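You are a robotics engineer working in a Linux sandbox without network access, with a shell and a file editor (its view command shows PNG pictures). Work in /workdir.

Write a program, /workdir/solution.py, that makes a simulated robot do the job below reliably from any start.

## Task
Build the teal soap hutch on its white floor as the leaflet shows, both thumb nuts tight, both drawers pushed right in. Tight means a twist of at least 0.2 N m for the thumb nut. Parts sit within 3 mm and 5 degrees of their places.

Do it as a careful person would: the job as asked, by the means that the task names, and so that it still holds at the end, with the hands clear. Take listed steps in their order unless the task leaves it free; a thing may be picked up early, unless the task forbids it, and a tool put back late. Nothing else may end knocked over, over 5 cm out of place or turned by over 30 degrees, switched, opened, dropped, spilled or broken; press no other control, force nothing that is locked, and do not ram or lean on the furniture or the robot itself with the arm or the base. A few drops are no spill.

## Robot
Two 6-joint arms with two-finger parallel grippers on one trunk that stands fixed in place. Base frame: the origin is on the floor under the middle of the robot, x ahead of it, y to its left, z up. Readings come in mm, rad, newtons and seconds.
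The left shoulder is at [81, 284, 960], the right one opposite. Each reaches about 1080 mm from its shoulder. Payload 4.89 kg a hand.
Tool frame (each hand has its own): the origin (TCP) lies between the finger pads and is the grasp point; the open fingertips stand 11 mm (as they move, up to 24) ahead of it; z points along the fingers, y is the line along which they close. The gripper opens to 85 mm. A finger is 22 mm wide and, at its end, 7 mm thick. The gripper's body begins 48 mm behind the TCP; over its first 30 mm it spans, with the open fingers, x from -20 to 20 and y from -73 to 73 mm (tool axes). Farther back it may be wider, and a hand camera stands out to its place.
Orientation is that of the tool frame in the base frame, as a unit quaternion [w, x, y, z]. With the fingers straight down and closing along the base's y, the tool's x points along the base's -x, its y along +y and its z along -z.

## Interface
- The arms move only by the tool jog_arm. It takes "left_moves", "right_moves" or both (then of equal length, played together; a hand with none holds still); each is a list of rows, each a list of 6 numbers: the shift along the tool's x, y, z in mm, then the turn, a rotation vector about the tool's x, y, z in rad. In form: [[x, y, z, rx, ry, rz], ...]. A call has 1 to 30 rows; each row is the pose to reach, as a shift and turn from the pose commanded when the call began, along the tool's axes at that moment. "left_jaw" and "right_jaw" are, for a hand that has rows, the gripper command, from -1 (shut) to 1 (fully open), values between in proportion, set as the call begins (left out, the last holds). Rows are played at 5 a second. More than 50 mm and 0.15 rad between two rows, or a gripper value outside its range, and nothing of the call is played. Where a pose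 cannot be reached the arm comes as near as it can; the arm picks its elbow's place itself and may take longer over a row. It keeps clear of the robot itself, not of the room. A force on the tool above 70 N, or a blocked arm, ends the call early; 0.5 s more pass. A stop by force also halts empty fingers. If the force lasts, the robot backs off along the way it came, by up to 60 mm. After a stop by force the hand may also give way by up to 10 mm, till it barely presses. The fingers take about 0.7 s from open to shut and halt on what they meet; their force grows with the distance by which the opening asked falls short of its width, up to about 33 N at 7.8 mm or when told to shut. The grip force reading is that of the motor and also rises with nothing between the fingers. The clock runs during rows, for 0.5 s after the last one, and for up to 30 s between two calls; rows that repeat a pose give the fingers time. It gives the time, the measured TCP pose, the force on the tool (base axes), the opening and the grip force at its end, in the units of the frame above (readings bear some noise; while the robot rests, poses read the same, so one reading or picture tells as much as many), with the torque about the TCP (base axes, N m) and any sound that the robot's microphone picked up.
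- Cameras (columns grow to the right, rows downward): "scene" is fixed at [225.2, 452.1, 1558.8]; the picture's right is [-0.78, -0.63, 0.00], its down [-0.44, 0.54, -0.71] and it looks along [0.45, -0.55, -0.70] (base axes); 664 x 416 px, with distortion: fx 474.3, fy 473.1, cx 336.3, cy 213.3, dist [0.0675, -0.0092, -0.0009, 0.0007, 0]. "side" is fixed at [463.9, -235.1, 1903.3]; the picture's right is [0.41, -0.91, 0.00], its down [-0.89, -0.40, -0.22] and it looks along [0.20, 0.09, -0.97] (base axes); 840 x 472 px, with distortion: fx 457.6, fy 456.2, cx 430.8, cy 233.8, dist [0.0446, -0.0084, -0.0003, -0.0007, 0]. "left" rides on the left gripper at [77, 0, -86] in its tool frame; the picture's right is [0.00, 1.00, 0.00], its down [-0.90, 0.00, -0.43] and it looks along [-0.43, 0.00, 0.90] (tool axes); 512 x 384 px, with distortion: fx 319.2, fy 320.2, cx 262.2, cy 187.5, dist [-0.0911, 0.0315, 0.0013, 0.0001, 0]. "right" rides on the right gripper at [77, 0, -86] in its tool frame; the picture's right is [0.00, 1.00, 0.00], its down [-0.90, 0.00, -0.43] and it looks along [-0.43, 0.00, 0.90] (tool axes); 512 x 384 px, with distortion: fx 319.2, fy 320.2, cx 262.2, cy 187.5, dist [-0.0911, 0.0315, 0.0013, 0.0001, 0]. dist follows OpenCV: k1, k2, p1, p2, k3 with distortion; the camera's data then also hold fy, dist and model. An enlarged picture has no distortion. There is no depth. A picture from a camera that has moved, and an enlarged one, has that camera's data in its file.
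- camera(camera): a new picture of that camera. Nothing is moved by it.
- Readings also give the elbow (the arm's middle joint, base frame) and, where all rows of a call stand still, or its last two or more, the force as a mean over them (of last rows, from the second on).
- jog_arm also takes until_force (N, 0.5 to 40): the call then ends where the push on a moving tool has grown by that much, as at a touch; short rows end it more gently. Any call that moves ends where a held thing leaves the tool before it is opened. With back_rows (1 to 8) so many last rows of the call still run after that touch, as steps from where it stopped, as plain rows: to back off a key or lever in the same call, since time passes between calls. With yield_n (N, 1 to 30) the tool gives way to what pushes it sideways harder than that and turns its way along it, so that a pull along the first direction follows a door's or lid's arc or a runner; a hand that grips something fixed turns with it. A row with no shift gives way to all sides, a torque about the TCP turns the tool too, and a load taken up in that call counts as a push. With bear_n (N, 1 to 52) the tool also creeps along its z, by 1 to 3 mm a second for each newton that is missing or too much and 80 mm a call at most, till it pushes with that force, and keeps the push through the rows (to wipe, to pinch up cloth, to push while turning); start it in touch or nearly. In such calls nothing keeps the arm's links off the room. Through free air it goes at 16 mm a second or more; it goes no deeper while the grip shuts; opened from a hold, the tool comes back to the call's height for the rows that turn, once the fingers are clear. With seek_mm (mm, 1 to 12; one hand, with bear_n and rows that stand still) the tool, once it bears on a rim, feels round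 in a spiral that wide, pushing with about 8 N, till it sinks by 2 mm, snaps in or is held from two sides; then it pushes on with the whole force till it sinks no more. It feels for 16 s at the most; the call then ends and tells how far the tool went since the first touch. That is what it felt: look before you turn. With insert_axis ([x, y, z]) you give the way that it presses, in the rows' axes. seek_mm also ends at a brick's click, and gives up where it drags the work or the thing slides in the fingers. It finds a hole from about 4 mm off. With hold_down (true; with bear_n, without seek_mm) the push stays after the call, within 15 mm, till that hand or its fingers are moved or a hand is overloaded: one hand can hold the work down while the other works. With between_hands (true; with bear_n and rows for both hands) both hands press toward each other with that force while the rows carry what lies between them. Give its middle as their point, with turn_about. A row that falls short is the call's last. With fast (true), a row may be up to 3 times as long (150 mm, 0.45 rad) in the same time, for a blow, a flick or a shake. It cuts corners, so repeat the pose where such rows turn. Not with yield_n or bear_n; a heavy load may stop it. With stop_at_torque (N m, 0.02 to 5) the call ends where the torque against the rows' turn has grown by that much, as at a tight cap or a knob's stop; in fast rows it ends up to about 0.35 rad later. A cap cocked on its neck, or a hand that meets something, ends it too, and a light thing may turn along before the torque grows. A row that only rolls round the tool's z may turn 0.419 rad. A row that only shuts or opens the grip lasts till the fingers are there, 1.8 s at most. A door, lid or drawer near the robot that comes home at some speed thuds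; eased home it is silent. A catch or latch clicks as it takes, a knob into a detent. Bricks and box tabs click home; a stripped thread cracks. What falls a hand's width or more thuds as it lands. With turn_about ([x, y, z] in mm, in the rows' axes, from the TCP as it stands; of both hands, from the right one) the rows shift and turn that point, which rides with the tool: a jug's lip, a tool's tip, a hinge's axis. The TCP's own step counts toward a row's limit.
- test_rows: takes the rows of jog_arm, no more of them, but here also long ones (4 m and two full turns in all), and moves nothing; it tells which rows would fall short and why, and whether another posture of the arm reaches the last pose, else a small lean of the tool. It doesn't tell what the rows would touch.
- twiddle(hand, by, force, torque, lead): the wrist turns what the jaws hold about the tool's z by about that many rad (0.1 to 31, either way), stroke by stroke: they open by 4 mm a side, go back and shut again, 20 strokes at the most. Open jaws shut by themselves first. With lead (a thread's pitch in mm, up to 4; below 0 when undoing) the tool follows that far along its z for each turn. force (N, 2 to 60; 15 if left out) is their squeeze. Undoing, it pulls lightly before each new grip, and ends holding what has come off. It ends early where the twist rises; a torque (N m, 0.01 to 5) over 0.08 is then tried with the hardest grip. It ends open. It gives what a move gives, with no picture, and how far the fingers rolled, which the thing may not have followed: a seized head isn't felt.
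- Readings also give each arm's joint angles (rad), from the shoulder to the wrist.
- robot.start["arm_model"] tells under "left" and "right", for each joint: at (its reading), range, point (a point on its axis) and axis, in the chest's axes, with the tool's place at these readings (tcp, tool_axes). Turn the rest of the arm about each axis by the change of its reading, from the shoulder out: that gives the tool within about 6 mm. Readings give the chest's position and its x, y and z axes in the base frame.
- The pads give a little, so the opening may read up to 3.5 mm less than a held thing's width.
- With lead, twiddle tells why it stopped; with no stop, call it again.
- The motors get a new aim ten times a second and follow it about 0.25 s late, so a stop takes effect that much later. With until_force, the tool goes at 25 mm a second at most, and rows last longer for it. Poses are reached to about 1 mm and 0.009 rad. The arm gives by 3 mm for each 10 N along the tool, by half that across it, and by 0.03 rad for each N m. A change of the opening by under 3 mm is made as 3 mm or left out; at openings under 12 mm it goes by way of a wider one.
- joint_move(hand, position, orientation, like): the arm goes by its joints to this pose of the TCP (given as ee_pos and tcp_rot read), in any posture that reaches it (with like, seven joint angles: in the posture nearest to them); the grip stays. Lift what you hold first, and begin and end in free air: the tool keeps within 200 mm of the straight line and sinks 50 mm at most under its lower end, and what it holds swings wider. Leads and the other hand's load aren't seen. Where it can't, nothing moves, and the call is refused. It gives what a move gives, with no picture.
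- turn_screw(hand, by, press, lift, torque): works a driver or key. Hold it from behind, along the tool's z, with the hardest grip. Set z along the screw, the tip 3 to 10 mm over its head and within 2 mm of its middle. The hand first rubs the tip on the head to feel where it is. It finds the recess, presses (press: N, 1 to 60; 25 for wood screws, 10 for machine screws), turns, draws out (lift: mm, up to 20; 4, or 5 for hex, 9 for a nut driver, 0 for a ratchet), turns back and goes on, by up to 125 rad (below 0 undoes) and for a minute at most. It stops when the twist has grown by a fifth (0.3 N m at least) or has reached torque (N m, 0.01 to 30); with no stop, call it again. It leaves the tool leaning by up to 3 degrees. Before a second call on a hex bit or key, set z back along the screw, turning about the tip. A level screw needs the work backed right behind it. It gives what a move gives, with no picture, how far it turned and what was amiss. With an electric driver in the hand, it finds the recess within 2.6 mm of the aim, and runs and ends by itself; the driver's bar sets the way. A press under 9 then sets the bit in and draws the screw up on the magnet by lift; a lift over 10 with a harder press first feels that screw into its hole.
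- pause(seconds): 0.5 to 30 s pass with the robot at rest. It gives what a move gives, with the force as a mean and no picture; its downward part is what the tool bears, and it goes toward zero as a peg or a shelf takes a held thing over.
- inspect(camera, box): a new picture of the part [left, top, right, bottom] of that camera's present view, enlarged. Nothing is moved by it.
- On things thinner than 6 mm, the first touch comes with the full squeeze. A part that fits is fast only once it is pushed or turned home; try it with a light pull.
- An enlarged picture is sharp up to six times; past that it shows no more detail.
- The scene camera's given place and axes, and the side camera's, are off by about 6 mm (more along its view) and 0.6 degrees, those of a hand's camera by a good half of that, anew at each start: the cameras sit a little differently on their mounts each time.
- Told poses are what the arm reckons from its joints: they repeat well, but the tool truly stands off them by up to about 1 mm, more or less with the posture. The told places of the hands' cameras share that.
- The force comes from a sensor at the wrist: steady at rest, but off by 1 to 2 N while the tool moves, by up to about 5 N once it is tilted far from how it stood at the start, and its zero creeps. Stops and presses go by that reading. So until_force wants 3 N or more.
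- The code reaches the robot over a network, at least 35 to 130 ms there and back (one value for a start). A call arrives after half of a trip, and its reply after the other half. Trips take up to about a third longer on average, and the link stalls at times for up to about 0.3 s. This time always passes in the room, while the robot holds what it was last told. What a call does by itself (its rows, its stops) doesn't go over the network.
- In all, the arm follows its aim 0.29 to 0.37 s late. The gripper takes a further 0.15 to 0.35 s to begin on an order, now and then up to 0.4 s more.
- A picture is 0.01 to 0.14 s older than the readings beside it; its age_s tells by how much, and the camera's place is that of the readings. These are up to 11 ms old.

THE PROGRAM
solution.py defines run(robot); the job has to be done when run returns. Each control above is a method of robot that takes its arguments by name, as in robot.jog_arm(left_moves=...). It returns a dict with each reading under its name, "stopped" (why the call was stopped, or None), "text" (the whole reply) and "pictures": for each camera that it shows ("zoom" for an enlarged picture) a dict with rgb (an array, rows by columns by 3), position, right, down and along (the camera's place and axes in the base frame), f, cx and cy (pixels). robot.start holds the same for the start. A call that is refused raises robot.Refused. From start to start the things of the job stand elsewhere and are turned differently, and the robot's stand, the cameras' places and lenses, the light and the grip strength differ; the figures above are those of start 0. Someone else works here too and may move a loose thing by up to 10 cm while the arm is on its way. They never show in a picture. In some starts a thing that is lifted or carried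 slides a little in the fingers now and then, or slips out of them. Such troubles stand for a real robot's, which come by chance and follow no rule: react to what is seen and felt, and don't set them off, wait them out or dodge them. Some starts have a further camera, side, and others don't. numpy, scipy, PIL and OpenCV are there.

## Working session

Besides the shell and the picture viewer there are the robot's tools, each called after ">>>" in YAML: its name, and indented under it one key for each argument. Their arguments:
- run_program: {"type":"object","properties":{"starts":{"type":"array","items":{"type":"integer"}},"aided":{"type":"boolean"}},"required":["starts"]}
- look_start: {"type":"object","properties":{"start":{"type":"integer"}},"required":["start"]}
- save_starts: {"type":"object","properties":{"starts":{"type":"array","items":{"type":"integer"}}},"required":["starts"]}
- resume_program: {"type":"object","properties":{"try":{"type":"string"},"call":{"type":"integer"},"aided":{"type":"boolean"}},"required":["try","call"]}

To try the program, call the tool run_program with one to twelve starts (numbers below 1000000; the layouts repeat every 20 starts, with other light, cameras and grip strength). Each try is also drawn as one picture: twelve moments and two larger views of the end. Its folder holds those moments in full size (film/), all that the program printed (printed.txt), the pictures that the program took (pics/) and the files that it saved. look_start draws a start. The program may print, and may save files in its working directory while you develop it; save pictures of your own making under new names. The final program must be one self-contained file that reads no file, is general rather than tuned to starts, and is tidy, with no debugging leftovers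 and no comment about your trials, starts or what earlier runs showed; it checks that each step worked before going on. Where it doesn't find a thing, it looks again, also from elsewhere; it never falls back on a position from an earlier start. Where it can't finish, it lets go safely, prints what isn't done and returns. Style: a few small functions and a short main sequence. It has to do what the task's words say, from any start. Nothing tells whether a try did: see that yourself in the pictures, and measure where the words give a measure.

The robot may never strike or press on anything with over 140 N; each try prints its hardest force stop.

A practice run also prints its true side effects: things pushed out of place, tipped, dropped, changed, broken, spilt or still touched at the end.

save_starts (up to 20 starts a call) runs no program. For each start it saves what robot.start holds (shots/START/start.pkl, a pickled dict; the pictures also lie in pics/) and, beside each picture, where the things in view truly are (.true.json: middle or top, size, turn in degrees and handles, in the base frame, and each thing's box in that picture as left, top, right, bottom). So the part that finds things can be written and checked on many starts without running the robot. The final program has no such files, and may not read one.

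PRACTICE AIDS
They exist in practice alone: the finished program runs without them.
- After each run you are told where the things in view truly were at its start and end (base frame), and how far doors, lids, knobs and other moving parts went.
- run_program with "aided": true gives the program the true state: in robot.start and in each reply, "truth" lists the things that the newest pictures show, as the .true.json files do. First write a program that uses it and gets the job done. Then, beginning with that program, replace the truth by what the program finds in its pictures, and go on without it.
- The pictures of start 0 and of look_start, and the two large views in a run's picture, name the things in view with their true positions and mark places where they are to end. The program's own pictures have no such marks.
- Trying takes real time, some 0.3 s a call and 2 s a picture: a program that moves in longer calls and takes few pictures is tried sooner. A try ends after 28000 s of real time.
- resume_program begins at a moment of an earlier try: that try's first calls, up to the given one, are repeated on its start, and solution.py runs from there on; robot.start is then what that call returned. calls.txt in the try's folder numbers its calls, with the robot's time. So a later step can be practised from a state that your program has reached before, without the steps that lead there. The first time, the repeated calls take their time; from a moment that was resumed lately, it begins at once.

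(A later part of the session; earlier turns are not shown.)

```bash
cd /workdir; cat src/c_arm.py src/d_plan.py
```

```text
# ---------------------------------------------------------------- the arms

UPPER_ARM, FOREARM, WRIST_OFFSET, WRIST_LINK, WRIST_TO_TCP = 425, 392, 134, 100, 242
WIDE = 85.0


@functools.lru_cache
def gripper(opening):
    return Thing("gripper", hand_shape(opening))


class Arm:
    """One arm with its gripper and camera.

    Its posture is told by six numbers: the bearing, radius and height of the wrist, seen from
    the shoulder, and the pitch, lean and roll of the tool.
    """

    def __init__(self, cell, name, side):
        self.cell, self.name, self.side = cell, name, side
        self.shoulder = shift(*cell.reading["chest position"]) @ shift(60, 420 * side)
        self.lens = Picture(cell.reading["pictures"][name], SAME)
        self.camera, self.mount = inv(self.pose) @ self.lens.pose, SAME
        self.aim, self.load, self.grip = self.pose, None, None
        self.rest = shift(430, 470 * side, BENCH + 420) @ fingers_down(0, 10)

    def read(self, what):
        return np.array(self.cell.reading[f"{self.name}_{what}"], float)

    @property
    def pose(self):
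        pose = shift(*self.read("ee_pos"))
        pose[:3, :3] = Rotation.from_quat(np.roll(self.read("tcp_rot"), -1)).as_matrix()
        return pose

    @property
    def opening(self):
        return float(self.read("opening").clip(0, WIDE))

    @property
    def other(self):
        return next(arm for arm in self.cell.arms if arm is not self)

    def posture(self, pose):
        x, y, z = placed(inv(self.shoulder) @ pose, -WRIST_TO_TCP * Z)
        radius = np.sqrt(max(x * x + y * y - WRIST_OFFSET ** 2, 1))
        bearing = np.degrees(np.arctan2(y, x) + self.side * np.arctan2(WRIST_OFFSET, radius))
        axes = turn(Z, -bearing) @ pose @ turn(Y, 180)
        angles = np.arctan2(axes[0, 2], axes[2, 2]), np.arcsin(-axes[1, 2].clip(-1, 1)), np.arctan2(axes[1, 0], axes[1, 1])
        return np.r_[bearing, radius - WRIST_LINK * np.cos(angles[0]), z + WRIST_LINK * np.sin(angles[0]), np.degrees(angles)]

    def chain(self, posture):
        """The tool's pose in a posture, and balls (centre and radius) that fill out the arm."""
        bearing, radius, height, pitch, lean, roll = posture
        plane, across = self.shoulder @ turn(Z, bearing), -self.side * WRIST_OFFSET
        link = plane @ shift(radius, across, height) @ turn(Y, pitch)
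        hand = link @ shift(WRIST_LINK) @ turn(X, lean) @ turn(Z, roll) @ turn(Y, 180) @ shift(z=WRIST_TO_TCP)
        span = np.hypot(radius, height)
        rise = np.arctan2(height, radius) + np.arccos(min((span ** 2 + UPPER_ARM ** 2 - FOREARM ** 2) / (2 * span * UPPER_ARM), 1))
        elbow, wrist = UPPER_ARM * np.array([np.cos(rise), 0, np.sin(rise)]), np.array([radius, 0, height])
        centres = np.vstack([placed(plane, np.linspace(0.4 * elbow, elbow, 5) + across * Y), placed(plane, np.linspace(elbow, wrist, 8)),
                             placed(plane, np.linspace(wrist - 0.15 * across * Y, wrist + 0.7 * across * Y, 4)),
                             placed(link, np.outer((-20, 25, 70), X)),
                             placed(hand, np.outer((-265, -220, -175, -130), Z))])
        return hand, np.c_[centres, np.full(len(centres), 50)]

    def spare(self, pose):
        """About how many mm the arm has to spare in this pose; below 0 it is out of reach."""
        bearing, radius, height, pitch, lean, roll = self.posture(pose)
        return min(UPPER_ARM + FOREARM - np.hypot(radius, height), radius - 220, 6 * (173.5 - abs(roll)),
                   6 * (72 - abs(lean)), 6 * (70 - abs(pitch + 20)), 6 * (80 - abs(bearing)))

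    def balls(self, pose):
        hand = [(0, 0, -10, 45), (0, 35, -70, 45), (0, -35, -70, 45), (70, 0, -98, 35)]
        return np.vstack([self.chain(self.posture(pose))[1], [(*placed(pose, ball[:3]), ball[3]) for ball in hand]])

    def gaps(self, pose, opening, things, load=None, balls=None):
        """The room that the arm and its load, at this pose, leave to the bench, to things and to balls."""
        dots = [placed(pose, gripper(round(opening)).dots)]
        dots += [load.at(pose @ inv(self.grip)).points()] if load else []
        body = np.vstack([np.insert(np.vstack(dots), 3, 0, axis=1), self.chain(self.posture(pose))[1]])
        low, high = body[:, :3] - body[:, 3:], body[:, :3] + body[:, 3:]
        gaps = [low[:, 2].min() - BENCH]
        for thing in things:
            corners = placed(thing.pose, thing.corners)
            close = body[((low < corners.max(0) + 50) & (high > corners.min(0) - 50)).all(1)]
            if len(close):
                gaps.append((thing.distance(close[:, :3]) - close[:, 3]).min())
        if balls is not None:
            gaps.append((cdist(body[:, :3], balls[:, :3]) - body[:, 3:] - balls[:, 3]).min() - 65)
        return np.array(gaps)

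    def call(self, control, **options):
        reading = self.cell.reading
        reading.update(getattr(self.cell.robot, control)(**options))
        for arm in self.cell.arms:
            if arm.load and arm.opening < 2:
                part, arm.load, self.aim = arm.load, None, self.pose
                raise Trouble(f"the {part.name} slipped out of the fingers")
            if arm.load:
                arm.load.pose = arm.pose @ inv(arm.grip)
        return reading["stopped"] or ("out of reach" if "out of reach" in reading["text"] else None)

    def play(self, poses, opening=None, **options):
        """Moves the tool through the poses, one a row; gives why it was stopped, if it was."""
        if opening is not None:
            options[f"{self.name}_jaw"] = float(np.clip(2 * opening / WIDE - 1, -1, 1))
        for k in range(0, len(poses), 30):
            rows = [step_between(self.aim, pose).tolist() for pose in poses[k:k + 30]]
            stopped = self.call("jog_arm", **{f"{self.name}_moves": rows}, **options)
            self.aim = self.pose if stopped or "bear_n" in options else self.aim @ twist(rows[-1])
            if stopped:
                return stopped
        return None

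    def slide(self, goal, stride=25.0, **options):
        """Moves the tool in a straight line, by stride a row."""
        step = step_between(self.aim, goal)
        count = int(max(np.linalg.norm(step[:3]), np.linalg.norm(step[3:]) * 300) / stride) + 1
        return self.play([self.aim @ twist(step * k / count) for k in range(1, count + 1)], **options)

    def sync(self):
        """In free air the tool stands near its aim; this keeps the aim as reckoned from drifting."""
        self.aim = self.aim @ twist(0.3 * step_between(self.aim, self.pose))

    def jaws(self, opening):
        self.play([self.aim] * 3, opening)

    def route(self, goal):
        """Rows that lead to the goal, over and in front of what is in the way, or None."""
        ends = np.array([self.posture(self.aim), self.posture(goal)])
        things, balls = self.cell.obstacles(self.load), self.other.balls(self.other.pose)
        best, least = None, np.inf
        for up, back in sorted(itertools.product((0, 50, 110, 180, 260), (0, 90, 190)), key=sum):
            cost = (up + back) / 300
            if cost >= least:
                break
            vias = ends + [0, -back, up, 0, 0, 0]
            vias[:, 1] = np.minimum(vias[:, 1], np.sqrt(np.maximum((UPPER_ARM + FOREARM - 12) ** 2 - vias[:, 2] ** 2, 0)))
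            poses = self.rows_through([ends[0], *vias, ends[1]] if cost else ends)
            for pose in poses[:-1]:
                gaps = self.gaps(pose, self.opening, things, self.load, balls)
                cost += np.exp(1.5 - gaps / (11 if self.load else 7)).sum() if gaps.min() > 2 else np.inf
                if cost >= least:
                    break
            else:
                best, least = poses, cost
        return best

    def rows_through(self, postures):
        poses = []
        for a, b in zip(postures, postures[1:]):
            marks = [self.chain(posture)[0] for posture in np.linspace(a, b, 9)]
            longest = max(max(np.array(apart(*pair)) / (36, 6.5)) for pair in zip(marks, marks[1:]))
            poses += [self.chain(posture)[0] for posture in np.linspace(a, b, int(8 * longest) + 2)[1:]]
        return poses

    def travel(self, goal, opening=None):
        """Takes the tool through free air to the goal; the other arm makes room if it has to."""
        poses = self.route(goal)
        if poses is None and not self.other.load and apart(self.other.pose, self.other.rest)[0] > 20:
            self.other.travel(self.other.rest)
            poses = self.route(goal)
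        if poses is None:
            raise Trouble(f"the {self.name} arm finds no free way")
        stopped = self.play(poses + [goal], opening)
        if stopped == "out of reach" and not self.other.load and apart(self.other.pose, self.other.rest)[0] > 20:
            self.other.travel(self.other.rest)
            return self.travel(goal, opening)
        if stopped or apart(self.pose, goal)[0] > 8:
            self.aim = self.pose
            raise Trouble(f"the {self.name} arm stopped on its way ({stopped})")
        self.sync()

    def snap(self, points=None):
        """A picture by this hand's camera, enlarged to show the points."""
        low, high = np.zeros(2), self.lens.size
        if points is not None:
            self.lens.pose = self.pose @ self.camera
            pixels, depth = self.lens.project(points)
            pixels = pixels.clip(0, high)
            half = np.maximum(np.ptp(pixels, axis=0) / 2 + 10, high * np.clip(42 / depth.mean(), 1 / 12, 1))
            middle = (pixels.min(0) + pixels.max(0)) / 2
            low, high = np.maximum(middle - half, 0), np.minimum(middle + half, high)
        reply = self.cell.robot.inspect(camera=self.name, box=[int(v) for v in (*low, *high)])
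        picture = Picture(reply["pictures"]["zoom"], self.mount)
        picture.hands = [gripper(round(arm.opening)).at(arm.pose) for arm in self.cell.arms]
        return picture

    def eye_pose(self, target, yaw, pitch, distance):
        """The tool's pose from which the camera sees the target a little off the fingers."""
        sight = self.camera @ turn(X, 5)
        pose = fingers_down(yaw, pitch - np.degrees(np.arccos(sight[2, 2])))
        return shift(*(target - placed(pose @ sight, distance * Z))) @ pose

    def watch(self, points, way, distance=420.0, keep_off=()):
        """Takes the camera to where it has a free view of the points, from about the given way."""
        target, options = points.mean(0), []
        balls = np.vstack([self.other.balls(pose) for pose in (self.other.pose, *keep_off)])
        for yaw, pitch, far in itertools.product(range(-135, 136, 15), (15, 30, 42, 54, 66), (1, 1.3, 1.7, 2.2)):
            pose = self.eye_pose(target, yaw, pitch, far * distance)
            if self.spare(pose) > 25:
                eye = (pose @ self.camera)[:3, 3]
                rays = np.linspace(points, eye, 20)[2:]
                hidden = (cdist(rays.reshape(-1, 3), balls[:, :3]) < balls[:, 3]).any(1).reshape(len(rays), -1)
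                for thing in self.cell.things:
                    hidden |= (thing.distance(rays.reshape(-1, 3)) < 0).reshape(hidden.shape)
                cost = 1 - unit(target - eye) @ unit(way) + 0.3 * far + hidden.any(0).mean()
                options.append((cost + apart(self.pose, pose)[0] / 4000, len(options), pose))
        for _, _, pose in sorted(options):
            if self.gaps(pose, WIDE, self.cell.obstacles(), balls=balls).min() > 25 and self.route(pose):
                return self.travel(pose, WIDE)
        raise Trouble(f"the {self.name} camera finds no view")


class Cell:
    """The robot, the things that it has seen, and fences round what else it must keep clear of."""

    def __init__(self, robot):
        self.robot, self.reading = robot, dict(robot.start)
        self.arms = [Arm(self, "left", 1), Arm(self, "right", -1)]
        self.floor = Thing("floor", floor_shape())
        self.things, self.hutch, self.span = [], [self.floor], None
        self.fences = [Thing("not yet seen", [box("bench", (550, 1200), both(2000), (0, 200))], shift(z=BENCH))]

    def others(self, but):
        return [thing for thing in self.things if thing is not but]

    def obstacles(self, but=None):
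        return self.others(but) + self.fences


# ---------------------------------------------------------------- choosing a hand and a grip

STAND_OFF = 70.0
READY = shift(-15, 0, 28)  # leaves room for a part that has slid down in the fingers
Plan = collections.namedtuple("Plan", "cost arm grip take goal way")


def wider(grip):
    return min(grip.width + 14, WIDE)


def strain(arm, poses, near, opening, things):
    """What it costs to go through poses at the edge of the reach, and through near close to things."""
    spare = np.array([arm.spare(pose) for pose in poses])
    if spare.min() < 4:
        return np.inf
    gaps = np.concatenate([arm.gaps(pose, opening, things) for pose in near])
    return np.exp(2 - spare / 14).sum() + np.exp(0.5 - gaps / 4).sum() if gaps.min() > 0.5 else np.inf


def best_take(cell, arm, part, grip):
    """The least strain of taking the part, and the turn that leaves it alike to do it with."""
    options = []
    for alike in part.alike:
        pose = part.pose @ alike @ grip.pose
        near = [pose, pose @ shift(z=-30), pose @ shift(z=-STAND_OFF)]
        options.append((strain(arm, near + [shift(z=part.rise) @ pose], near, wider(grip), cell.obstacles()), alike))
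    return min(options, key=lambda option: option[0])


def best_way(cell, arm, part, grip, goal):
    """The easiest way to the goal for a part in this grip, in the base frame."""
    options = []
    for alike, way in itertools.product(part.alike, goal.ways(grip)):
        held, after = ([goal.pose @ pose @ alike for pose in poses] for poses in way[1:])
        near = [pose @ grip.pose for pose in held + after]
        near.append(near[-1] @ shift(z=-40))
        cost = way.cost + strain(arm, near + [READY @ near[0]], near, wider(grip), cell.obstacles(part))
        options.append(Way(cost, held, after))
    return min(options, key=lambda way: way.cost)


def choose(cell, part, goal, most=np.inf):
    """The easiest plan to take a part from where it lies to the goal, or None."""
    best = Plan(most, None, None, None, None, None)
    for grip, arm in itertools.product(sorted(part.grips, key=lambda grip: grip.cost), cell.arms):
        cost, take = best_take(cell, arm, part, grip) if grip.cost < best.cost else (np.inf, None)
        if grip.cost + cost < best.cost:
            way = best_way(cell, arm, part, grip, goal)
            best = min(best, Plan(grip.cost + cost + way.cost, arm, grip, take, goal, way), key=lambda plan: plan.cost)
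    return best if best.arm else None


@contextlib.contextmanager
def imagined(poses):
    """Thinks of things as lying elsewhere for a while."""
    real = {thing: thing.pose for thing in poses}
    for thing, pose in poses.items():
        thing.pose = pose
    yield
    for thing, pose in real.items():
        thing.pose = pose


def spots(cell, part):
    """Free places on the bench for a part, those near it and square to the hutch first."""
    options = []
    for x, y, angle in itertools.product(range(-200, 201, 10), range(-300, 301, 10), (0, 15, -15, 45, -45, 90, -90)):
        pose = shift(part.pose[0, 3] + x, part.pose[1, 3] + y, BENCH) @ turn(Z, angle)
        points = part.at(pose).points()
        if (cell.span[0] < points[:, :2]).all() and (points[:, :2] < cell.span[1]).all():
            options.append((np.hypot(x + 35, y) + (abs(angle) + apart(part.pose, pose)[1]) / 2, len(options), pose, points))
    for _, _, pose, points in sorted(options):
        if all(thing.distance(points).min() > 7 for thing in cell.obstacles(part)):
            yield Goal(pose, (), from_above(15), set_down)


def detour(cell, part, built=()):
    """A plan to lay the part at a place from which it can be built in, once these others are."""
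    for spot in itertools.islice(spots(cell, part), 40):
        with imagined({part: spot.pose, **{other: other.home.pose for other in built}}):
            onward = choose(cell, part, part.home, 40)
        plan = onward and choose(cell, part, spot, 12)
        if plan:
            return plan
    raise Trouble(f"no hand gets at the {part.name}")
```

```bash
cd /workdir; cat src/e_find.py src/f_build.py
```

```text
# ---------------------------------------------------------------- finding the parts

LYING = np.array([4, 4, 0.3, 1e-4, 1e-4, 0.04])
SEEN = 0.4  # the likeness from which a thing counts as seen


def overview(cell):
    """Pictures of the whole bench, by the arm that took them."""
    shots = {arm: [] for arm in cell.arms}
    for places in ((330, -260), (30, -560)):
        for arm, y in sorted(zip(cell.arms, places), key=lambda pair: -abs(pair[1])):
            arm.travel(shift(613, y, BENCH + 420) @ fingers_down(0, 12), WIDE)
        for arm in cell.arms:
            shots[arm].append(arm.snap())
    return shots


def overlap(thing, other):
    """Whether two things would fill the same room."""
    inner = np.vstack([thing.dots, thing.boxes.mean(1)])
    return other.distance(placed(thing.pose, inner)).min() < -2.5


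def candidates(cell, survey, thing, lies):
    """Poses at which the thing may lie, each with how well it fits there; the best come first."""
    others = cell.others(thing)
    ghosts = (ghost for ghost in map(thing.at, survey.guesses(thing, lies)) if not any(overlap(ghost, other) for other in others))
    found = [likeness(survey.pictures, ghost, others, LYING, wobble=(1.5, 0.004)) for ghost in itertools.islice(ghosts, 5)]
    return sorted(found, key=lambda option: -option[0])


def find(cell, survey, thing, lies):
    options = candidates(cell, survey, thing, lies)
    if not options or options[0][0] < SEEN:
        raise Trouble(f"the {thing.name} was not found")
    thing.pose = options[0][1]
    if thing not in cell.things:
        cell.things.append(thing)


def calibrate(cell, arm, pictures):
    """Finds how the camera sits on its hand, and with that more exactly where the things are."""
    spreads = {thing: LYING / 3 for thing in cell.things}
    arm.mount = arm.mount @ fit(pictures, [], spreads, wobble=(0.3, 0.0007), mount=(3, 0.006))[1]


def look_round(arm, thing):
    """Pictures of a thing and what stands round it, from several sides."""
    pictures = []
    for yaw, pitch, distance in ((0, 25, 260), (70, 50, 340), (0, 55, 420), (-70, 50, 340)):
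        arm.watch(placed(thing.pose, thing.corners), fingers_down(yaw, pitch)[:3, 2], distance)
        pictures.append(arm.snap())
    return pictures


def find_rack(cell, survey, rack, lies, slots):
    """Finds a rack by its looks together with those of the parts in its slots."""
    loaded = Thing(rack.name, rack.solids + [solid for part, slot in slots.items() for solid in moved(slot, part.solids)])
    find(cell, survey, loaded, lies)
    for thing, slot in {rack: SAME, **slots}.items():
        thing.pose = loaded.pose @ slot
    cell.things[-1:] = rack, *slots


def find_all(cell):
    """Finds the floor and all parts, the large ones first; gives the parts in the leaflet's order."""
    right, left, back, board, bar, top = cheek("right cheek", -1), cheek("left cheek", 1), panel(), shelf(), rod(), roof()
    dowels, nuts, drawers = [dowel(hole) for hole in HOLES], [nut(-1), nut(1)], [drawer(1), drawer(-1)]
    shots = overview(cell)
    find(cell, Survey(sum(shots.values(), []), []), cell.floor, flat())
    for arm in cell.arms:
        calibrate(cell, arm, shots[arm])
    survey = Survey(sum(shots.values(), []), cell.things)
    for part in (top, board, *drawers):
        find(cell, survey, part, part.lies)
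    find_rack(cell, survey, Thing("comb", comb_shape()), flat(5), {right: SAME, left: shift(0, 70), back: shift(5, 135.5) @ turn(Z, 90)})
    cell.fences = [Thing("leaflet", [box("white", (200, 400), both(1400), (0, 280))], cell.floor.pose)]
    for arm, middle in zip(cell.arms, (right, cell.floor)):
        arm.other.travel(arm.other.rest)
        shots[arm] += look_round(arm, middle)
        for _ in range(2):
            calibrate(cell, arm, shots[arm])
    survey = Survey(sum(shots.values(), []), cell.things)
    for part in nuts:
        find(cell, survey, part, part.lies)
    find_rack(cell, survey, Thing("rests", rests_shape()), flat(29, 3, 180), {bar: SAME})
    find_rack(cell, survey, Thing("dowel strip", strip_shape()), flat(5, span=180), {part: shift(0, y) for part, y in zip(dowels, PEGS)})
    for alike in (dowels, nuts, drawers):
        deal_out(alike)
    return settle(cell, [*dowels, right, left, back, board, bar, top, *nuts, *drawers])


def settle(cell, parts):
    points = np.vstack([thing.points()[:, :2] for thing in cell.things])
    cell.span = points.min(0) - 15, points.max(0)
    for part in parts:
        part.home = part.home._replace(pose=cell.floor.pose @ part.home.pose)
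    return parts


def deal_out(parts):
    """Parts that are alike keep their order from right to left."""
    poses = sorted((part.pose for part in parts), key=lambda pose: pose[1, 3])
    for part, pose in zip(sorted(parts, key=lambda part: part.home.pose[1, 3]), poses):
        part.pose = pose


def search(cell, part):
    """Looks the bench over for a part that is no longer where it was."""
    find(cell, Survey(sum(overview(cell).values(), []), cell.others(part)), part, part.lies)


# ---------------------------------------------------------------- taking a part

def glance(cell, arm, part):
    """Measures with one picture where the part lies; tells whether it is still there."""
    spread = LYING * [0.5, 0.5, 1, 50, 50, 0.5]
    score, pose = likeness([arm.snap(part.points())], part, cell.others(part), spread, wobble=(0.1, 0.0003))
    if score > SEEN:
        part.pose = pose
    return score > SEEN


def grasp(arm, grip):
    """Shuts the fingers; tells whether the part is between them."""
    arm.jaws(0)
    return abs(arm.opening - grip.width + 1) < 3.5


def take(cell, plan, part):
    arm, grip = plan.arm, plan.take @ plan.grip.pose
    arm.travel(part.pose @ grip @ shift(z=-STAND_OFF), wider(plan.grip))
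    if not glance(cell, arm, part):
        raise Trouble(f"the {part.name} is not where it was")
    arm.slide(part.pose @ grip @ shift(z=-48))
    arm.slide(part.pose @ grip, 5, until_force=8)
    if not grasp(arm, plan.grip):
        arm.jaws(wider(plan.grip))
        raise Trouble(f"the fingers missed the {part.name}")
    part.pose = part.pose @ plan.take
    arm.load, arm.grip = part, inv(part.pose) @ arm.pose
    arm.slide(shift(z=part.rise) @ arm.aim, 10)


# ---------------------------------------------------------------- putting a part in

SNUG = np.array([1.5, 1.5, 1.5, 0.006, 0.006, 0.006])
NUDGES = [(0, 0), (0, 0), (0, 1), (0, -1), (1, 0), (-1, 0)]


def surroundings(part, poses):
    """Points that a picture has to hold to show a part in these poses with what is next to it."""
    rim = part.corners + 15 * np.sign(part.corners - part.corners.mean(0))
    return np.vstack([placed(pose, rim) for pose in poses])


def offset(part, pose):
    """How far the part lies from a pose, at its worst point."""
    return min(np.linalg.norm(part.points() - part.at(pose @ alike).points(), axis=1).max() for alike in part.alike)


def observe(plan, part, along):
    """Takes the other hand's camera to the front or the side of the goal, whichever looks more nearly along a line."""
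    arm, way = plan.arm, plan.way
    sight = max((X, -arm.other.side * Y), key=lambda sight: abs(sight @ along))
    arm.other.watch(surroundings(part, [part.pose, plan.goal.pose]), sight - 0.6 * Z,
                    keep_off=[pose @ arm.grip for pose in way.held + way.after])


def measure(cell, plan, part, guesses, thorough=False):
    """Measures the part against the things that take it; tells whether it was seen.

    Guesses are poses with their spreads, the likeliest first. Both cameras take a picture;
    to be thorough the free one takes another from a right angle.
    """
    points, free = surroundings(part, [pose for pose, _ in guesses]), plan.arm.other
    pictures = [plan.arm.snap(points), free.snap(points)]
    if thorough:
        observe(plan, part, pictures[1].pose[:3, 0])
        pictures.append(free.snap(points))
    fit(pictures, cell.things, {}, cell.hutch, wobble=(2, 0.003))
    mates, options = [thing for thing in cell.hutch if thing.name in plan.goal.mates], []
    for pose, spread in guesses:
        score, pose = likeness(pictures, part.at(pose), cell.others(part), spread, mates, wobble=(0.7, 0.001))
        options.append((score - 0.05 * bool(options), pose))
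        if options[0][0] > 0.85:
            break
    score, part.pose = max(options, key=lambda option: option[0])
    return score > 0.7 * SEEN


def measure_grip(cell, plan, thorough=False):
    """Finds how the load sits in the fingers: as before, or slid along the pads. Gives by how much that changed."""
    arm, part = plan.arm, plan.arm.load
    across, before = np.abs(arm.grip[:3, 1]), part.pose
    slid = np.r_[5 - 3.5 * across, 0.005 + 0.06 * across]
    measure(cell, plan, part, [(before, SNUG), *((shift(z=-fall) @ before, slid) for fall in (3, 15))], thorough)
    arm.grip = inv(part.pose) @ arm.pose
    return offset(part, before)


def line_up(cell, plan):
    """Holds the load right at the start of its way in; gives that way."""
    arm = plan.arm
    measure_grip(cell, plan)
    point = placed(arm.grip @ inv(plan.grip.pose), plan.grip.point)
    way = best_way(cell, arm, arm.load, plan.grip._replace(pose=arm.grip, point=point), plan.goal)
    for _ in range(3):
        arm.slide(way.held[0] @ arm.grip, 8)
        if measure_grip(cell, plan, thorough=True) < 3:
            break
    return way


def follow(arm, poses):
    """Leads the load gently through the poses; gives those that it got to."""
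    for k, pose in enumerate(poses):
        stride = np.clip(apart(arm.load.pose, pose)[0] / 10, 1.2, 5)
        if arm.slide(pose @ arm.grip, stride, until_force=7) and offset(arm.load, pose) > 2.5:
            return poses[:k]
    return poses


def put_in(cell, plan, part):
    arm = plan.arm
    arm.travel(READY @ plan.way.held[0] @ arm.grip)
    observe(plan, part, arm.pose[:3, 1])
    for nudge in NUDGES:
        way = line_up(cell, plan)
        reached = follow(arm, [shift(*nudge) @ pose for pose in way.held])
        if len(reached) == len(way.held) and plan.goal.finish(cell, plan, way):
            arm.slide(arm.aim @ shift(z=-40), 5, until_force=5)
            if not measure(cell, plan, part, [(plan.goal.pose, SNUG), (part.pose, 4 * SNUG)]):
                raise Trouble(f"the {part.name} is not where it was put")
            return
        for pose in [*reached[::-1], READY @ way.held[0]]:
            arm.slide(pose @ arm.grip, 8)
    raise Trouble(f"the {part.name} does not go in")


# ---------------------------------------------------------------- the last touch for each kind of part

def set_down(cell, plan, way):
    arm = plan.arm
    arm.slide(shift(z=-14) @ arm.aim, 1.2, until_force=4)
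    arm.load = None
    arm.jaws(wider(plan.grip))
    return True


def stand_up(cell, plan, way):
    """Pushes the leaning panel upright, so that it slides down its grooves.

    If a corner is not in its groove, or the panel stays up, the hand holds it again.
    """
    arm, part, leaning = plan.arm, plan.arm.load, plan.arm.aim
    home, arm.load = plan.goal.pose, None
    arm.jaws(LOOSE)
    arm.slide(way.after[0] @ arm.grip, 3, until_force=5)
    measure(cell, plan, part, [(way.held[-1], 2 * SNUG)])
    feet = placed(inv(home) @ part.pose, part.corners)[:, 2].reshape(2, 2, 2).min((0, 2))
    print("  feet", feet - CHEEK_HEIGHT)
    if feet.max() < CHEEK_HEIGHT - 1.3:
        arm.slide(way.after[1] @ arm.grip, 3, until_force=5)
        measure(cell, plan, part, [(home, SNUG), (home @ shift(z=CHEEK_HEIGHT), 4 * SNUG)])
        if offset(part, home) < 50:
            return True
    arm.slide(leaning, 3, until_force=5)
    if not grasp(arm, plan.grip):
        raise Trouble("the back panel is stuck in its grooves")
    arm.load, part.pose = part, arm.pose @ inv(arm.grip)
    return False


def screw_on(cell, plan, way):
    """Turns the nut down, stroke by stroke, till two strokes running meet the full twist."""
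    arm, part = plan.arm, plan.arm.load
    arm.slide(shift(z=-6) @ arm.aim, 1, until_force=4)
    measure_grip(cell, plan)
    if abs(part.pose[2, 3] - way.held[-1][2, 3]) > 1.7:
        return False
    stroke = [a @ twist(step_between(a, b) * k / 4) @ arm.grip for a, b in zip(way.after, way.after[1:]) for k in range(4)]
    rise, arm.load, stops = shift(z=part.pose[2, 3] - way.after[0][2, 3] - 1), None, 0
    for _ in range(int(3600 / apart(stroke[0], stroke[-1])[1])):
        stopped = arm.play([arm.aim] * 3 + [rise @ pose for pose in stroke], 0, stop_at_torque=0.3)
        if arm.opening < plan.grip.width - 6:
            break
        stops, rise = stops + 1 if stopped and "torque" in stopped else 0, SAME
        if stops == 2:
            part.pose = way.after[0]
            arm.jaws(wider(plan.grip))
            return True
        here = min(range(len(stroke)), key=lambda k: apart(stroke[k], arm.aim)[1])
        arm.play([arm.aim] * 3 + stroke[here::-1], wider(plan.grip))
        arm.sync()
    arm.jaws(wider(plan.grip))
    raise Trouble("the thumb nut does not get tight")


def push_home(cell, plan, way):
    """Lets the drawer go, half way in, and eases it home with the fingertips, one on each side of its knob."""
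    arm, part, options = plan.arm, plan.arm.load, []
    set_down(cell, plan, way)
    arm.slide(arm.aim @ shift(z=-45), 10)
    for grip in pinches([(-80, 0, 24)], 0, 26, range(30, 71, 10)):
        near = [shift(-18) @ part.pose @ grip.pose, shift(-8) @ plan.goal.pose @ grip.pose]
        options.append((strain(arm, near, near, wider(grip), cell.obstacles(part)) + 99 * (near[0][0, 2] < 0), near, grip))
    _, near, grip = min(options, key=lambda option: option[0])
    arm.travel(near[0] @ shift(z=-20), wider(grip))
    arm.slide(near[0], 10)
    arm.slide(near[1], 3, until_force=8)
    arm.slide(shift(16) @ arm.aim, 1.2, until_force=8)
    part.pose = plan.goal.pose
    return True


# ---------------------------------------------------------------- the job

def move(cell, plan, part):
    take(cell, plan, part)
    put_in(cell, plan, part)


def recover(cell, arm, part):
    """Draws the empty hand back and finds the part again."""
    arm.slide(arm.aim @ shift(z=-45), 5, until_force=5)
    search(cell, part)


def build_in(cell, part):
    """Gets the part into its place, starting afresh from wherever a mishap leaves it."""
    plan = None
    for _ in range(4):
        try:
            if not (plan and plan.arm.load):
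                plan = choose(cell, part, part.home) or detour(cell, part)
                take(cell, plan, part)
            put_in(cell, plan, part)
        except Trouble as trouble:
            print(trouble)
            if plan is None:
                raise
            if not plan.arm.load:
                recover(cell, plan.arm, part)
        if not plan.arm.load and offset(part, part.home.pose) < 4:
            part.pose = part.home.pose
            return cell.hutch.append(part)
    raise Trouble(f"the {part.name} is not in its place")


def make_room(cell, parts):
    """Moves the roof if it lies so close to the floor that the growing hutch would bar the way to it."""
    k = [part.name for part in parts].index("roof")
    with imagined({part: part.home.pose for part in parts[:k]}):
        plan = choose(cell, parts[k], parts[k].home, 40)
    if plan is None:
        move(cell, detour(cell, parts[k], parts[:k]), parts[k])


def run(robot):
    cell = Cell(robot)
    parts = find_all(cell)
    make_room(cell, parts)
    for part in parts:
        build_in(cell, part)
    for arm in cell.arms:
        arm.travel(arm.rest, WIDE)
```

```bash
cd /workdir; cat src/zdev.py; cat tmp/lc.sh tmp/lg.sh tmp/cat.py tmp/sub.py tmp/st.py; cat tmp/mock.py; ls runs | tail -12
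```

```text
# ================= dev harness
import pickle, base64, time, traceback, os
np.set_printoptions(precision=1, suppress=True, linewidth=200)
DEG = np.array([1, 1, 1, 57.3, 57.3, 57.3])
def fmt(v, n=1): return "[" + " ".join(f"{x:.{n}f}" for x in np.ravel(v)) + "]"
class Counted:
    def __init__(s, robot, n=0): s.robot, s.n, s.start, s.Refused, s.truth, s.last = robot, n, robot.start, robot.Refused, [], None
    def __getattr__(s, name):
        def f(**kw):
            s.n += 1; r = getattr(s.robot, name)(**kw); s.truth = r.get("truth", s.truth)
            if name == "inspect": s.last = r["pictures"]["zoom"]["rgb"]
            return r
        return f
R = None; EVENTS = []; DUMP = True
_call = Arm.call
def call_logged(self, control, **o):
    try: st = _call(self, control, **o)
    except Trouble as e:
        print(f"  #{R.n} LOST {e} at {fmt(self.pose[:3, 3])} ", [l for l in self.cell.reading['text'].split("\n") if "heard" in l]); EVENTS.append(f"LOST#{R.n}"); raise
    rows = o.get(self.name + "_moves", [[0] * 6])
    ex = {k: (np.round(v, 2).tolist()) for k, v in o.items() if not k.endswith("_moves") and k != "hand"}
    extra = [l for l in self.cell.reading["text"].split("\n") if not any(l.startswith(w) for w in ("stopped", "t:", "left_", "right_", "chest", "truth", "left joints", "right joints"))]
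    print(f"  #{R.n} t{self.cell.reading['t']:.0f} {self.name[0]} n{len(rows)} {fmt(np.array(rows[-1]) * DEG)} {ex or ''} -> {fmt(self.pose[:3, 3])} F{fmt(self.read('ft_force'))} T{fmt(self.read('ft_torque'), 2)} o{self.opening:.1f} g{float(self.read('gripper_force')):.0f} {(st or '')[:22] + (st or '')[28:75]} {' '.join(extra).replace('approached as far as the arm can', '')[:200]}")
    return st
Arm.call = call_logged
_snap = Arm.snap
def snap_logged(self, points=None):
    p = _snap(self, points); p.rgb, p.n = R.last, R.n
    if DUMP: pickle.dump(dict(png=cv2.imencode(".jpg", p.rgb, [1, 97])[1], f=p.f, centre=p.centre, pose=p.pose, hands=[(a.opening, a.pose) for a in self.cell.arms], things=[(t.name, t.pose, t in self.cell.hutch) for t in self.cell.things], truth=R.truth), open(f"snap{R.n:04d}.pkl", "wb"))
    return p
Arm.snap = snap_logged
def overlay(p, things, scene, k=1):
    im = p.rgb[:, :, ::-1].copy(); r = render(p, things + [t for t in scene if t not in things])
    for t in things:
        pts, px, ac, st, ap = outline(p, t, r)
        if not len(pts): continue
        o, w = nearest_peaks(contrast(p, px, ac, st, 4), np.zeros(len(px)), 0.8)
        for q, ww in zip(px, w):
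            u, v = np.round(q).astype(int); im[v, u] = (0, 255, 0) if ww > 0.2 else (0, 0, 255)
    return im[::-1, ::-1]
_fit = fit; FITS = {}
def fit(pictures, scene, spreads, anchors=(), *a, **kw):
    before = {t: t.pose for t in spreads}; pb = [p.pose for p in pictures]
    out = _fit(pictures, scene, spreads, anchors, *a, **kw)
    if len(pictures) <= 3:
        print(f"  fit#{R.n}", *[f"{t.name} {out[0][t]:.2f} moved{fmt(step_between(before[t], t.pose) * DEG)}" for t in spreads], "cams", *[fmt(np.array(apart(a, p.pose)), 2) for a, p in zip(pb, pictures)])
        FITS[R.n] = max(FITS.get(R.n, 0), sum(out[0][t] for t in spreads))
        if spreads and FITS[R.n] == sum(out[0][t] for t in spreads): cv2.imwrite(f"fit{R.n:04d}.jpg", np.hstack([overlay(p, [*spreads, *anchors], scene) for p in pictures]), [1, 92])
    return out
_choose = choose
def choose(cell, part, *a):
    t0 = time.time(); pl = _choose(cell, part, *a)
    if len(a) < 2: print(f" plan {part.name}:", pl and f"{pl.arm.name} cost {pl.cost:.1f} pt {fmt(pl.grip.point, 0)} tilt {np.degrees(np.arccos(-pl.grip.pose[2, 2])):.0f} lean {np.degrees(np.arccos(min(1, pl.way.held[0][2, 2]))):.0f}", f"{time.time() - t0:.1f}s")
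    return pl
_cands = candidates
def candidates(cell, survey, thing, *a):
    c = _cands(cell, survey, thing, *a)
    print(f" cands {thing.name}:", *[f"{s:.2f}@{fmt(p[:3, 3], 0)}{np.degrees(np.arctan2(p[1, 0], p[0, 0])):.0f}" for s, p in c[:3]])
    return c
def all_parts():
    return [*[dowel(h) for h in HOLES], cheek("right cheek", -1), cheek("left cheek", 1), panel(), shelf(), rod(), roof(), nut(-1), nut(1), drawer(1), drawer(-1)]
def save_state(cell, parts, k):
    st = dict(span=cell.span, n=R.n, k=k, poses=[p.pose for p in parts], floor=cell.floor.pose, racks={t.name: t.pose for t in cell.things}, fences=[(t.name, t.boxes, t.pose) for t in cell.fences],
              arms=[(a.mount, a.camera, a.lens.f, a.lens.centre) for a in cell.arms])
    open(f"state{k}.json", "w").write(__import__("json").dumps(base64.b64encode(pickle.dumps(st)).decode()))
def load_state(robot, st):
    blank = dict(f=320, cx=256, cy=192, rgb=np.zeros((384, 512, 3)), position=[0, 0, 0], right=X, down=Y, along=Z)
    robot.start = dict(robot.start, pictures=dict(left=blank, right=blank)); cell = Cell(robot); parts = all_parts()
    for a, v in zip(cell.arms, st["arms"]): a.mount, a.camera, a.lens.f, a.lens.centre = v
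    for p, P in zip(parts, st["poses"]): p.pose = P
    cell.floor.pose = st["floor"]; cell.things = [cell.floor, *(Thing(n, f(), st["racks"][n]) for n, f in (("dowel strip", strip_shape), ("comb", comb_shape), ("rests", rests_shape))), *parts]; cell.hutch += parts[:st["k"]]
    cell.fences = [Thing(n, [box("wood", *b.T) for b in bs], P) for n, bs, P in st["fences"]]
    settle(cell, parts); cell.span = st.get("span", cell.span)
    return cell, parts
_recover = recover
def recover(cell, arm, part):
    EVENTS.append(f"rec {part.name[:7]}#{R.n}"); return _recover(cell, arm, part)
_follow = follow
def follow(arm, poses):
    r = _follow(arm, poses)
    if len(r) < len(poses): EVENTS.append(f"jam {arm.load.name[:7]}#{R.n}")
    return r
_likeness = likeness
def likeness(pictures, *a, **k):
    r = _likeness(pictures, *a, **k)
    if len(pictures) <= 3: print(f"     like {r[0]:.2f}")
    return r
TN = {"dowel": "hutch dowel", "shelf": "divided shelf", "rod": "gallery rod", "roof": "hutch roof", "drawer": "token drawer", "floor": "hutch floor"}
def true_of(t, pose=None):
    c = placed(t.pose if pose is None else pose, [0, 0, 14.75] if t.name == "floor" else t.corners.mean(0)); L = [q for q in (R.truth or []) if q["name"] == TN.get(t.name, t.name)]
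    q = min(L, key=lambda q: np.linalg.norm(c - q["centre"]), default=None)
    return (np.full(3, np.nan), None) if q is None else (c - q["centre"], q)
_measure = measure
def measure(cell, plan, part, *a, **k):
    r = _measure(cell, plan, part, *a, **k); e, q = true_of(part); m = [true_of(t)[0] for t in cell.hutch if t.name in plan.goal.mates]
    m = [x for x in m if np.isfinite(x).all()]
    if q: print(f"  meas#{R.n} {part.name} {'held' if plan.arm.load else 'free'} err {fmt(e)} rel {fmt(e - np.mean(m, 0)) if m else ''} tilt {q['tilt']} yaw {q['yaw']} vs goal {fmt(step_between(plan.goal.pose, part.pose) * DEG)}")
    return r
_search = search
def search(cell, part):
    try: return _search(cell, part)
    finally: print("  truth", [(q["centre"], q["yaw"], q["tilt"]) for q in R.truth or [] if q["name"] == TN.get(part.name, part.name)], "mine", fmt(placed(part.pose, part.corners.mean(0))))
def run(robot):
    global R
    st = pickle.loads(base64.b64decode(STATE)) if STATE else None
    R = Counted(robot, st["n"] if st else 0); summary = []; t0 = time.time()
    try:
        if st: cell, parts = load_state(R, st)
        else:
            cell = Cell(R); parts = find_all(cell)
            print(f"floor {fmt(step_between(SAME, cell.floor.pose) * DEG)} mounts " + " ".join(fmt(step_between(SAME, a.mount) * DEG) for a in cell.arms))
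            print("== -1 room"); make_room(cell, parts)
        for k in range(st["k"] if st else 0, UPTO):
            save_state(cell, parts, k); n0 = R.n; print(f"== {k} {parts[k].name} from call {R.n}")
            build_in(cell, parts[k])
            summary.append(f"{k}#{n0}:{offset(parts[k], parts[k].home.pose):.1f}")
        save_state(cell, parts, UPTO)
        for arm in cell.arms: arm.travel(arm.rest, WIDE)
        summary.append(f"end #{R.n}")
    except Exception as e:
        summary.append(f"FAILED #{R.n} " + "".join(traceback.format_exception(e)[-2:])[-260:])
    print((" " * 60 + "\n") * 0 + " " * 60 * PAD + "\n" + " ".join(summary), "|", ", ".join(EVENTS), f"real {time.time() - t0:.0f}s")
#!/bin/bash
# compact log
W=400 /workdir/tmp/lg.sh "$@" | grep -v "  like\|fit#" | sed -E 's/ t[0-9]+ ([lr]) n([0-9]+) \[[^]]*\]/ \1\2/; s/until_force/uf/; s/stop_at_torque/st/; s/stopped in row ([0-9]+) \([a-z]*\): the (force on the tool|torque).*/STOP\1/; s/ g[0-9]+ / /; s/ vs goal//; s/^ *//; s/ +$//; s/thumb nut/nut/' | cut -c1-${W:-150}
#!/bin/bash
# lg.sh run from [to] [pattern]: log between steps
awk -v a="$2" -v b="${3:-$2}" '/^== /{on=($2>=a && $2<=b)} on' /workdir/runs/$1/printed.txt | grep -E "${4:-.}" | grep -v '^ *$' | sed "s/-0\.0\([] ]\)/0\1/g; s/\([[ ]\)0\.0\([] ]\)/\10\2/g; s/ 0\.0\([] ]\)/ 0\1/g; s/'//g; s/left_//g; s/right_//g" | cut -c1-${W:-175}
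import sys,cv2,numpy as np
# cat.py run n n n ... -> tmp/m1.png (fit pictures, 3 tiles a row)
t=[]
for n in sys.argv[2:]:
    a=cv2.imread(f'/workdir/runs/{sys.argv[1]}/fit{int(n):04d}.jpg')
    for k in range(a.shape[1]//512):
        b=a[:,512*k:512*k+512].copy(); cv2.putText(b,n,(4,14),0,.5,(0,255,255),1); t.append(b)
c=3 if len(t)!=4 and len(t)>2 else min(2,len(t))
while len(t)%c: t.append(t[0]*0)
cv2.imwrite('/workdir/tmp/m1.png',np.vstack([np.hstack(t[i:i+c]) for i in range(0,len(t),c)]))
def sub(f, a, b, n=1):
    f=f if f.startswith('/') else '/workdir/'+f
    s=open(f).read(); assert s.count(a)>=1, (f,a); open(f,'w').write(s.replace(a,b) if n==0 else s.replace(a,b,n))
def between(f,a,b,new):
    f='/workdir/'+f; s=open(f).read(); i=s.index(a); j=s.index(b,i+1) if b else len(s); open(f,'w').write(s[:i]+new+s[j:])
from rp import *
import base64
class C(Cell):
    def __init__(s): pass
def state(run,k,s):
    st=pickle.loads(base64.b64decode(json.load(open(f'/workdir/runs/{run}/state{k}.json'))))
    c=C(); c.reading=pickle.load(open(f'/workdir/shots/{s}/start.pkl','rb')); c.arms=[Arm(c,'left',1),Arm(c,'right',-1)]
    parts=[*[dowel(h) for h in HOLES], cheek("right cheek", -1), cheek("left cheek", 1), panel(), shelf(), rod(), roof(), nut(-1), nut(1), drawer(1), drawer(-1)]
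    for p,P in zip(parts,st['poses']): p.pose=P
    c.floor=Thing('floor',floor_shape(),st['floor']); c.things=[c.floor,*(Thing(n, f(), st["racks"][n]) for n, f in (("dowel strip", strip_shape), ("comb", comb_shape), ("rests", rests_shape))),*parts]; c.hutch=[c.floor]+parts[:k]
    c.fences=[Thing(n, [box("wood", *b.T) for b in bs], P) for n, bs, P in st["fences"]]; settle(c,parts); return c,parts
if __name__=='__main__':
    c,parts=state('022_start20',8,0); p=parts[8]; print(step_between(SAME,p.pose)*DEG, step_between(SAME,c.floor.pose)*DEG)
    for arm in c.arms:
        g=p.grips[4]; pose=p.pose@g.pose
        print(arm.name,[ (t.name,round(arm.gaps(pose,wider(g),[t])[-1],1)) for t in c.obstacles() if arm.gaps(pose,wider(g),[t])[-1]<12], best_take(c,arm,p,g)[0], best_way(c,arm,p,g,p.home).cost)
"""mock.py LAYOUT [drop=part:mode,...] : runs solution.py on a kinematic stand-in (no physics) to catch code errors"""
import sys,os,importlib.util
sys.path.insert(0,'/workdir/tmp')
from feas import *
class Mock:
    class Refused(Exception): pass
    def __init__(s,layout,hooks=None):
        s.c,s.parts=nominal(layout); s.start=dict(s.c.reading); s.t=0; [setattr(p,'faces',[(a,b,'pale',d) for a,b,_,d in p.faces]) for p in s.parts[:4]]; LAB['pale']=(75,10,28); s.hooks=hooks or (lambda m,e,*a:None)
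        s.pose={a.name:a.pose for a in s.c.arms}; s.open={a.name:85.0 for a in s.c.arms}; s.held={}; s.turns={}
    def reply(s,stopped=None):
        r=dict(t=s.t,stopped=stopped,text=stopped or '')
        for h,P in s.pose.items():
            r.update({h+'_ee_pos':P[:3,3].tolist(),h+'_tcp_rot':np.roll(Rotation.from_matrix(P[:3,:3]).as_quat(),1).tolist(),h+'_opening':s.open[h],h+'_gripper_force':0,h+'_ft_force':[0,0,0],h+'_ft_torque':[0,0,0]})
        return r
    def pause(s,seconds): return s.reply()
    def jog_arm(s,**o):
        h='left' if 'left_moves' in o else 'right'; rows=o[h+'_moves']; assert 1<=len(rows)<=30; s.t+=len(rows)/5+.5; P0=s.pose[h]; stopped=None
        prev=SAME
        for r in rows:
            d=step_between(prev,twist(r)); prev=twist(r)
            if np.linalg.norm(d[:3])>50 or np.linalg.norm(d[3:])>.15: raise s.Refused(f'row too long {d}')
        if h+'_jaw' in o:
            want=(o[h+'_jaw']+1)*42.5
            if want<1 and h not in s.held:
                s.open[h]=0
                for p in s.parts:
                    g=np.array([(x,y,z) for x in (-9,0,9) for y in np.arange(-42,42.1,.25) for z in (5,12,19)]); ins=p.distance(placed(P0,g))<0
                    if ins.any() and abs(g[ins,1]).min()<2:
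                        ys=np.unique(g[ins,1]); run=np.split(ys,np.flatnonzero(np.diff(ys)>.3)+1); run=min(run,key=lambda r:abs(r).min())
                        w={'dowel':8,'thumb nut':27,'rod':9.5}.get(p.name,np.ptp(run)); s.open[h]=w-1; s.held[h]=(p,inv(P0)@p.pose); s.hooks(s,'grasp',h,p)
            elif want>=1:
                s.open[h]=want
                if h in s.held:
                    p,_=s.held.pop(h); d=apart(p.pose,p.home.pose)[0]
                    homes=[q.home.pose for q in s.parts if q.name==p.name]; home=min(homes,key=lambda H:apart(p.pose,H)[0]); d=apart(p.pose,home)[0]
                    if d<18 or (p.name=='back panel' and p.pose[2,3]>900 and 0): p.pose=home
        if 'stop_at_torque' in o and h in s.held:
            p=s.held[h][0]; s.turns[p]=s.turns.get(p,0)+1
            if s.turns[p]>3: rows=rows[:8]; stopped='stopped in row 8: the torque grew'
        for r in rows:
            if h in s.held and 'until_force' in o:
                p,G=s.held[h]; Q=P0@twist(r)@G; H=min([q.home.pose for q in s.parts if q.name==p.name],key=lambda H:apart(Q,H)[0])
                if Q[2,3]<p.pose[2,3] and ((apart(Q,H)[0]<80 and Q[2,3]<H[2,3]-.5+7*(p.name=='thumb nut')) or p.at(Q).points()[:,2].min()<739.5): stopped='the force on the tool changed'; break
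            s.pose[h]=P0@twist(r)
            if h in s.held:
                s.held[h][0].pose=s.pose[h]@s.held[h][1]
                if s.hooks(s,'carry',h,s.held[h][0]): s.held.pop(h); s.open[h]=0; stopped='the held thing left the tool'; break
            else:
                for p in s.parts:
                    if p.name=='back panel' and p.pose[2,3]>900 and 'until_force' in o and np.linalg.norm(r[3:])>.2: p.pose=p.home.pose
                    if p.name=='drawer' and 'until_force' in o and abs(p.pose[2,3]-758)<8 and apart(p.pose,p.home.pose)[0]<70:
                        tip=placed(s.pose[h],[0,0,24]); 
                        if abs(tip[1]-p.pose[1,3])<10 and tip[2]<800 and tip[0]>p.pose[0,3]-80: p.pose=shift(min(tip[0]+80,p.home.pose[0,3]),*p.home.pose[1:3,3])
        s.hooks(s,'moved',h)
        return s.reply(stopped)
    def inspect(s,camera,box):
        a=[a for a in s.c.arms if a.name==camera][0]; k=min(512/(box[2]-box[0]),384/(box[3]-box[1])); P=s.pose[camera]@a.camera
        w,h=512,384; box=[(box[0]+box[2])/2-256/k,(box[1]+box[3])/2-192/k]
        d=dict(f=a.lens.f*k,cx=(a.lens.centre[0]-box[0]+.5)*k-.5,cy=(a.lens.centre[1]-box[1]+.5)*k-.5,position=P[:3,3],right=P[:3,0],down=P[:3,1],along=P[:3,2],rgb=np.zeros((h,w,3)))
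        p=Picture(dict(d,f=2*d['f'],cx=2*d['cx']+.5,cy=2*d['cy']+.5,rgb=np.zeros((2*h,2*w,3))),SAME); p.hands=[gripper(round(s.open[n])).at(s.pose[n]) for n in s.pose]
        _,look,col=render(p,s.c.things); col=col*(0.75+0.5*((look%997)/997))[...,None].astype(np.float32)
        d['rgb']=(cv2.resize(cv2.cvtColor(col,cv2.COLOR_Lab2RGB),(w,h),interpolation=cv2.INTER_AREA)*255).clip(0,255).astype(np.uint8)
        return dict(pictures=dict(zoom=d))
def go(layout,hooks=None):
    os.makedirs(f'/workdir/tmp/mk{layout}',exist_ok=True); os.chdir(f'/workdir/tmp/mk{layout}')
    spec=importlib.util.spec_from_file_location('sol','/workdir/solution.py'); m=importlib.util.module_from_spec(spec); spec.loader.exec_module(m)
    r=Mock(layout,hooks); m.run(r); print('TRUE',[round(float(min(offset(p,q.home.pose) for q in r.parts if q.name==p.name)),1) for p in r.parts])
if __name__=='__main__': go(int(sys.argv[1]))
022_start32
022_start36
022_start38
022_start42
023_start43
023_start44
023_start45
023_start47
023_start48
023_start52
023_start56
023_start58
```

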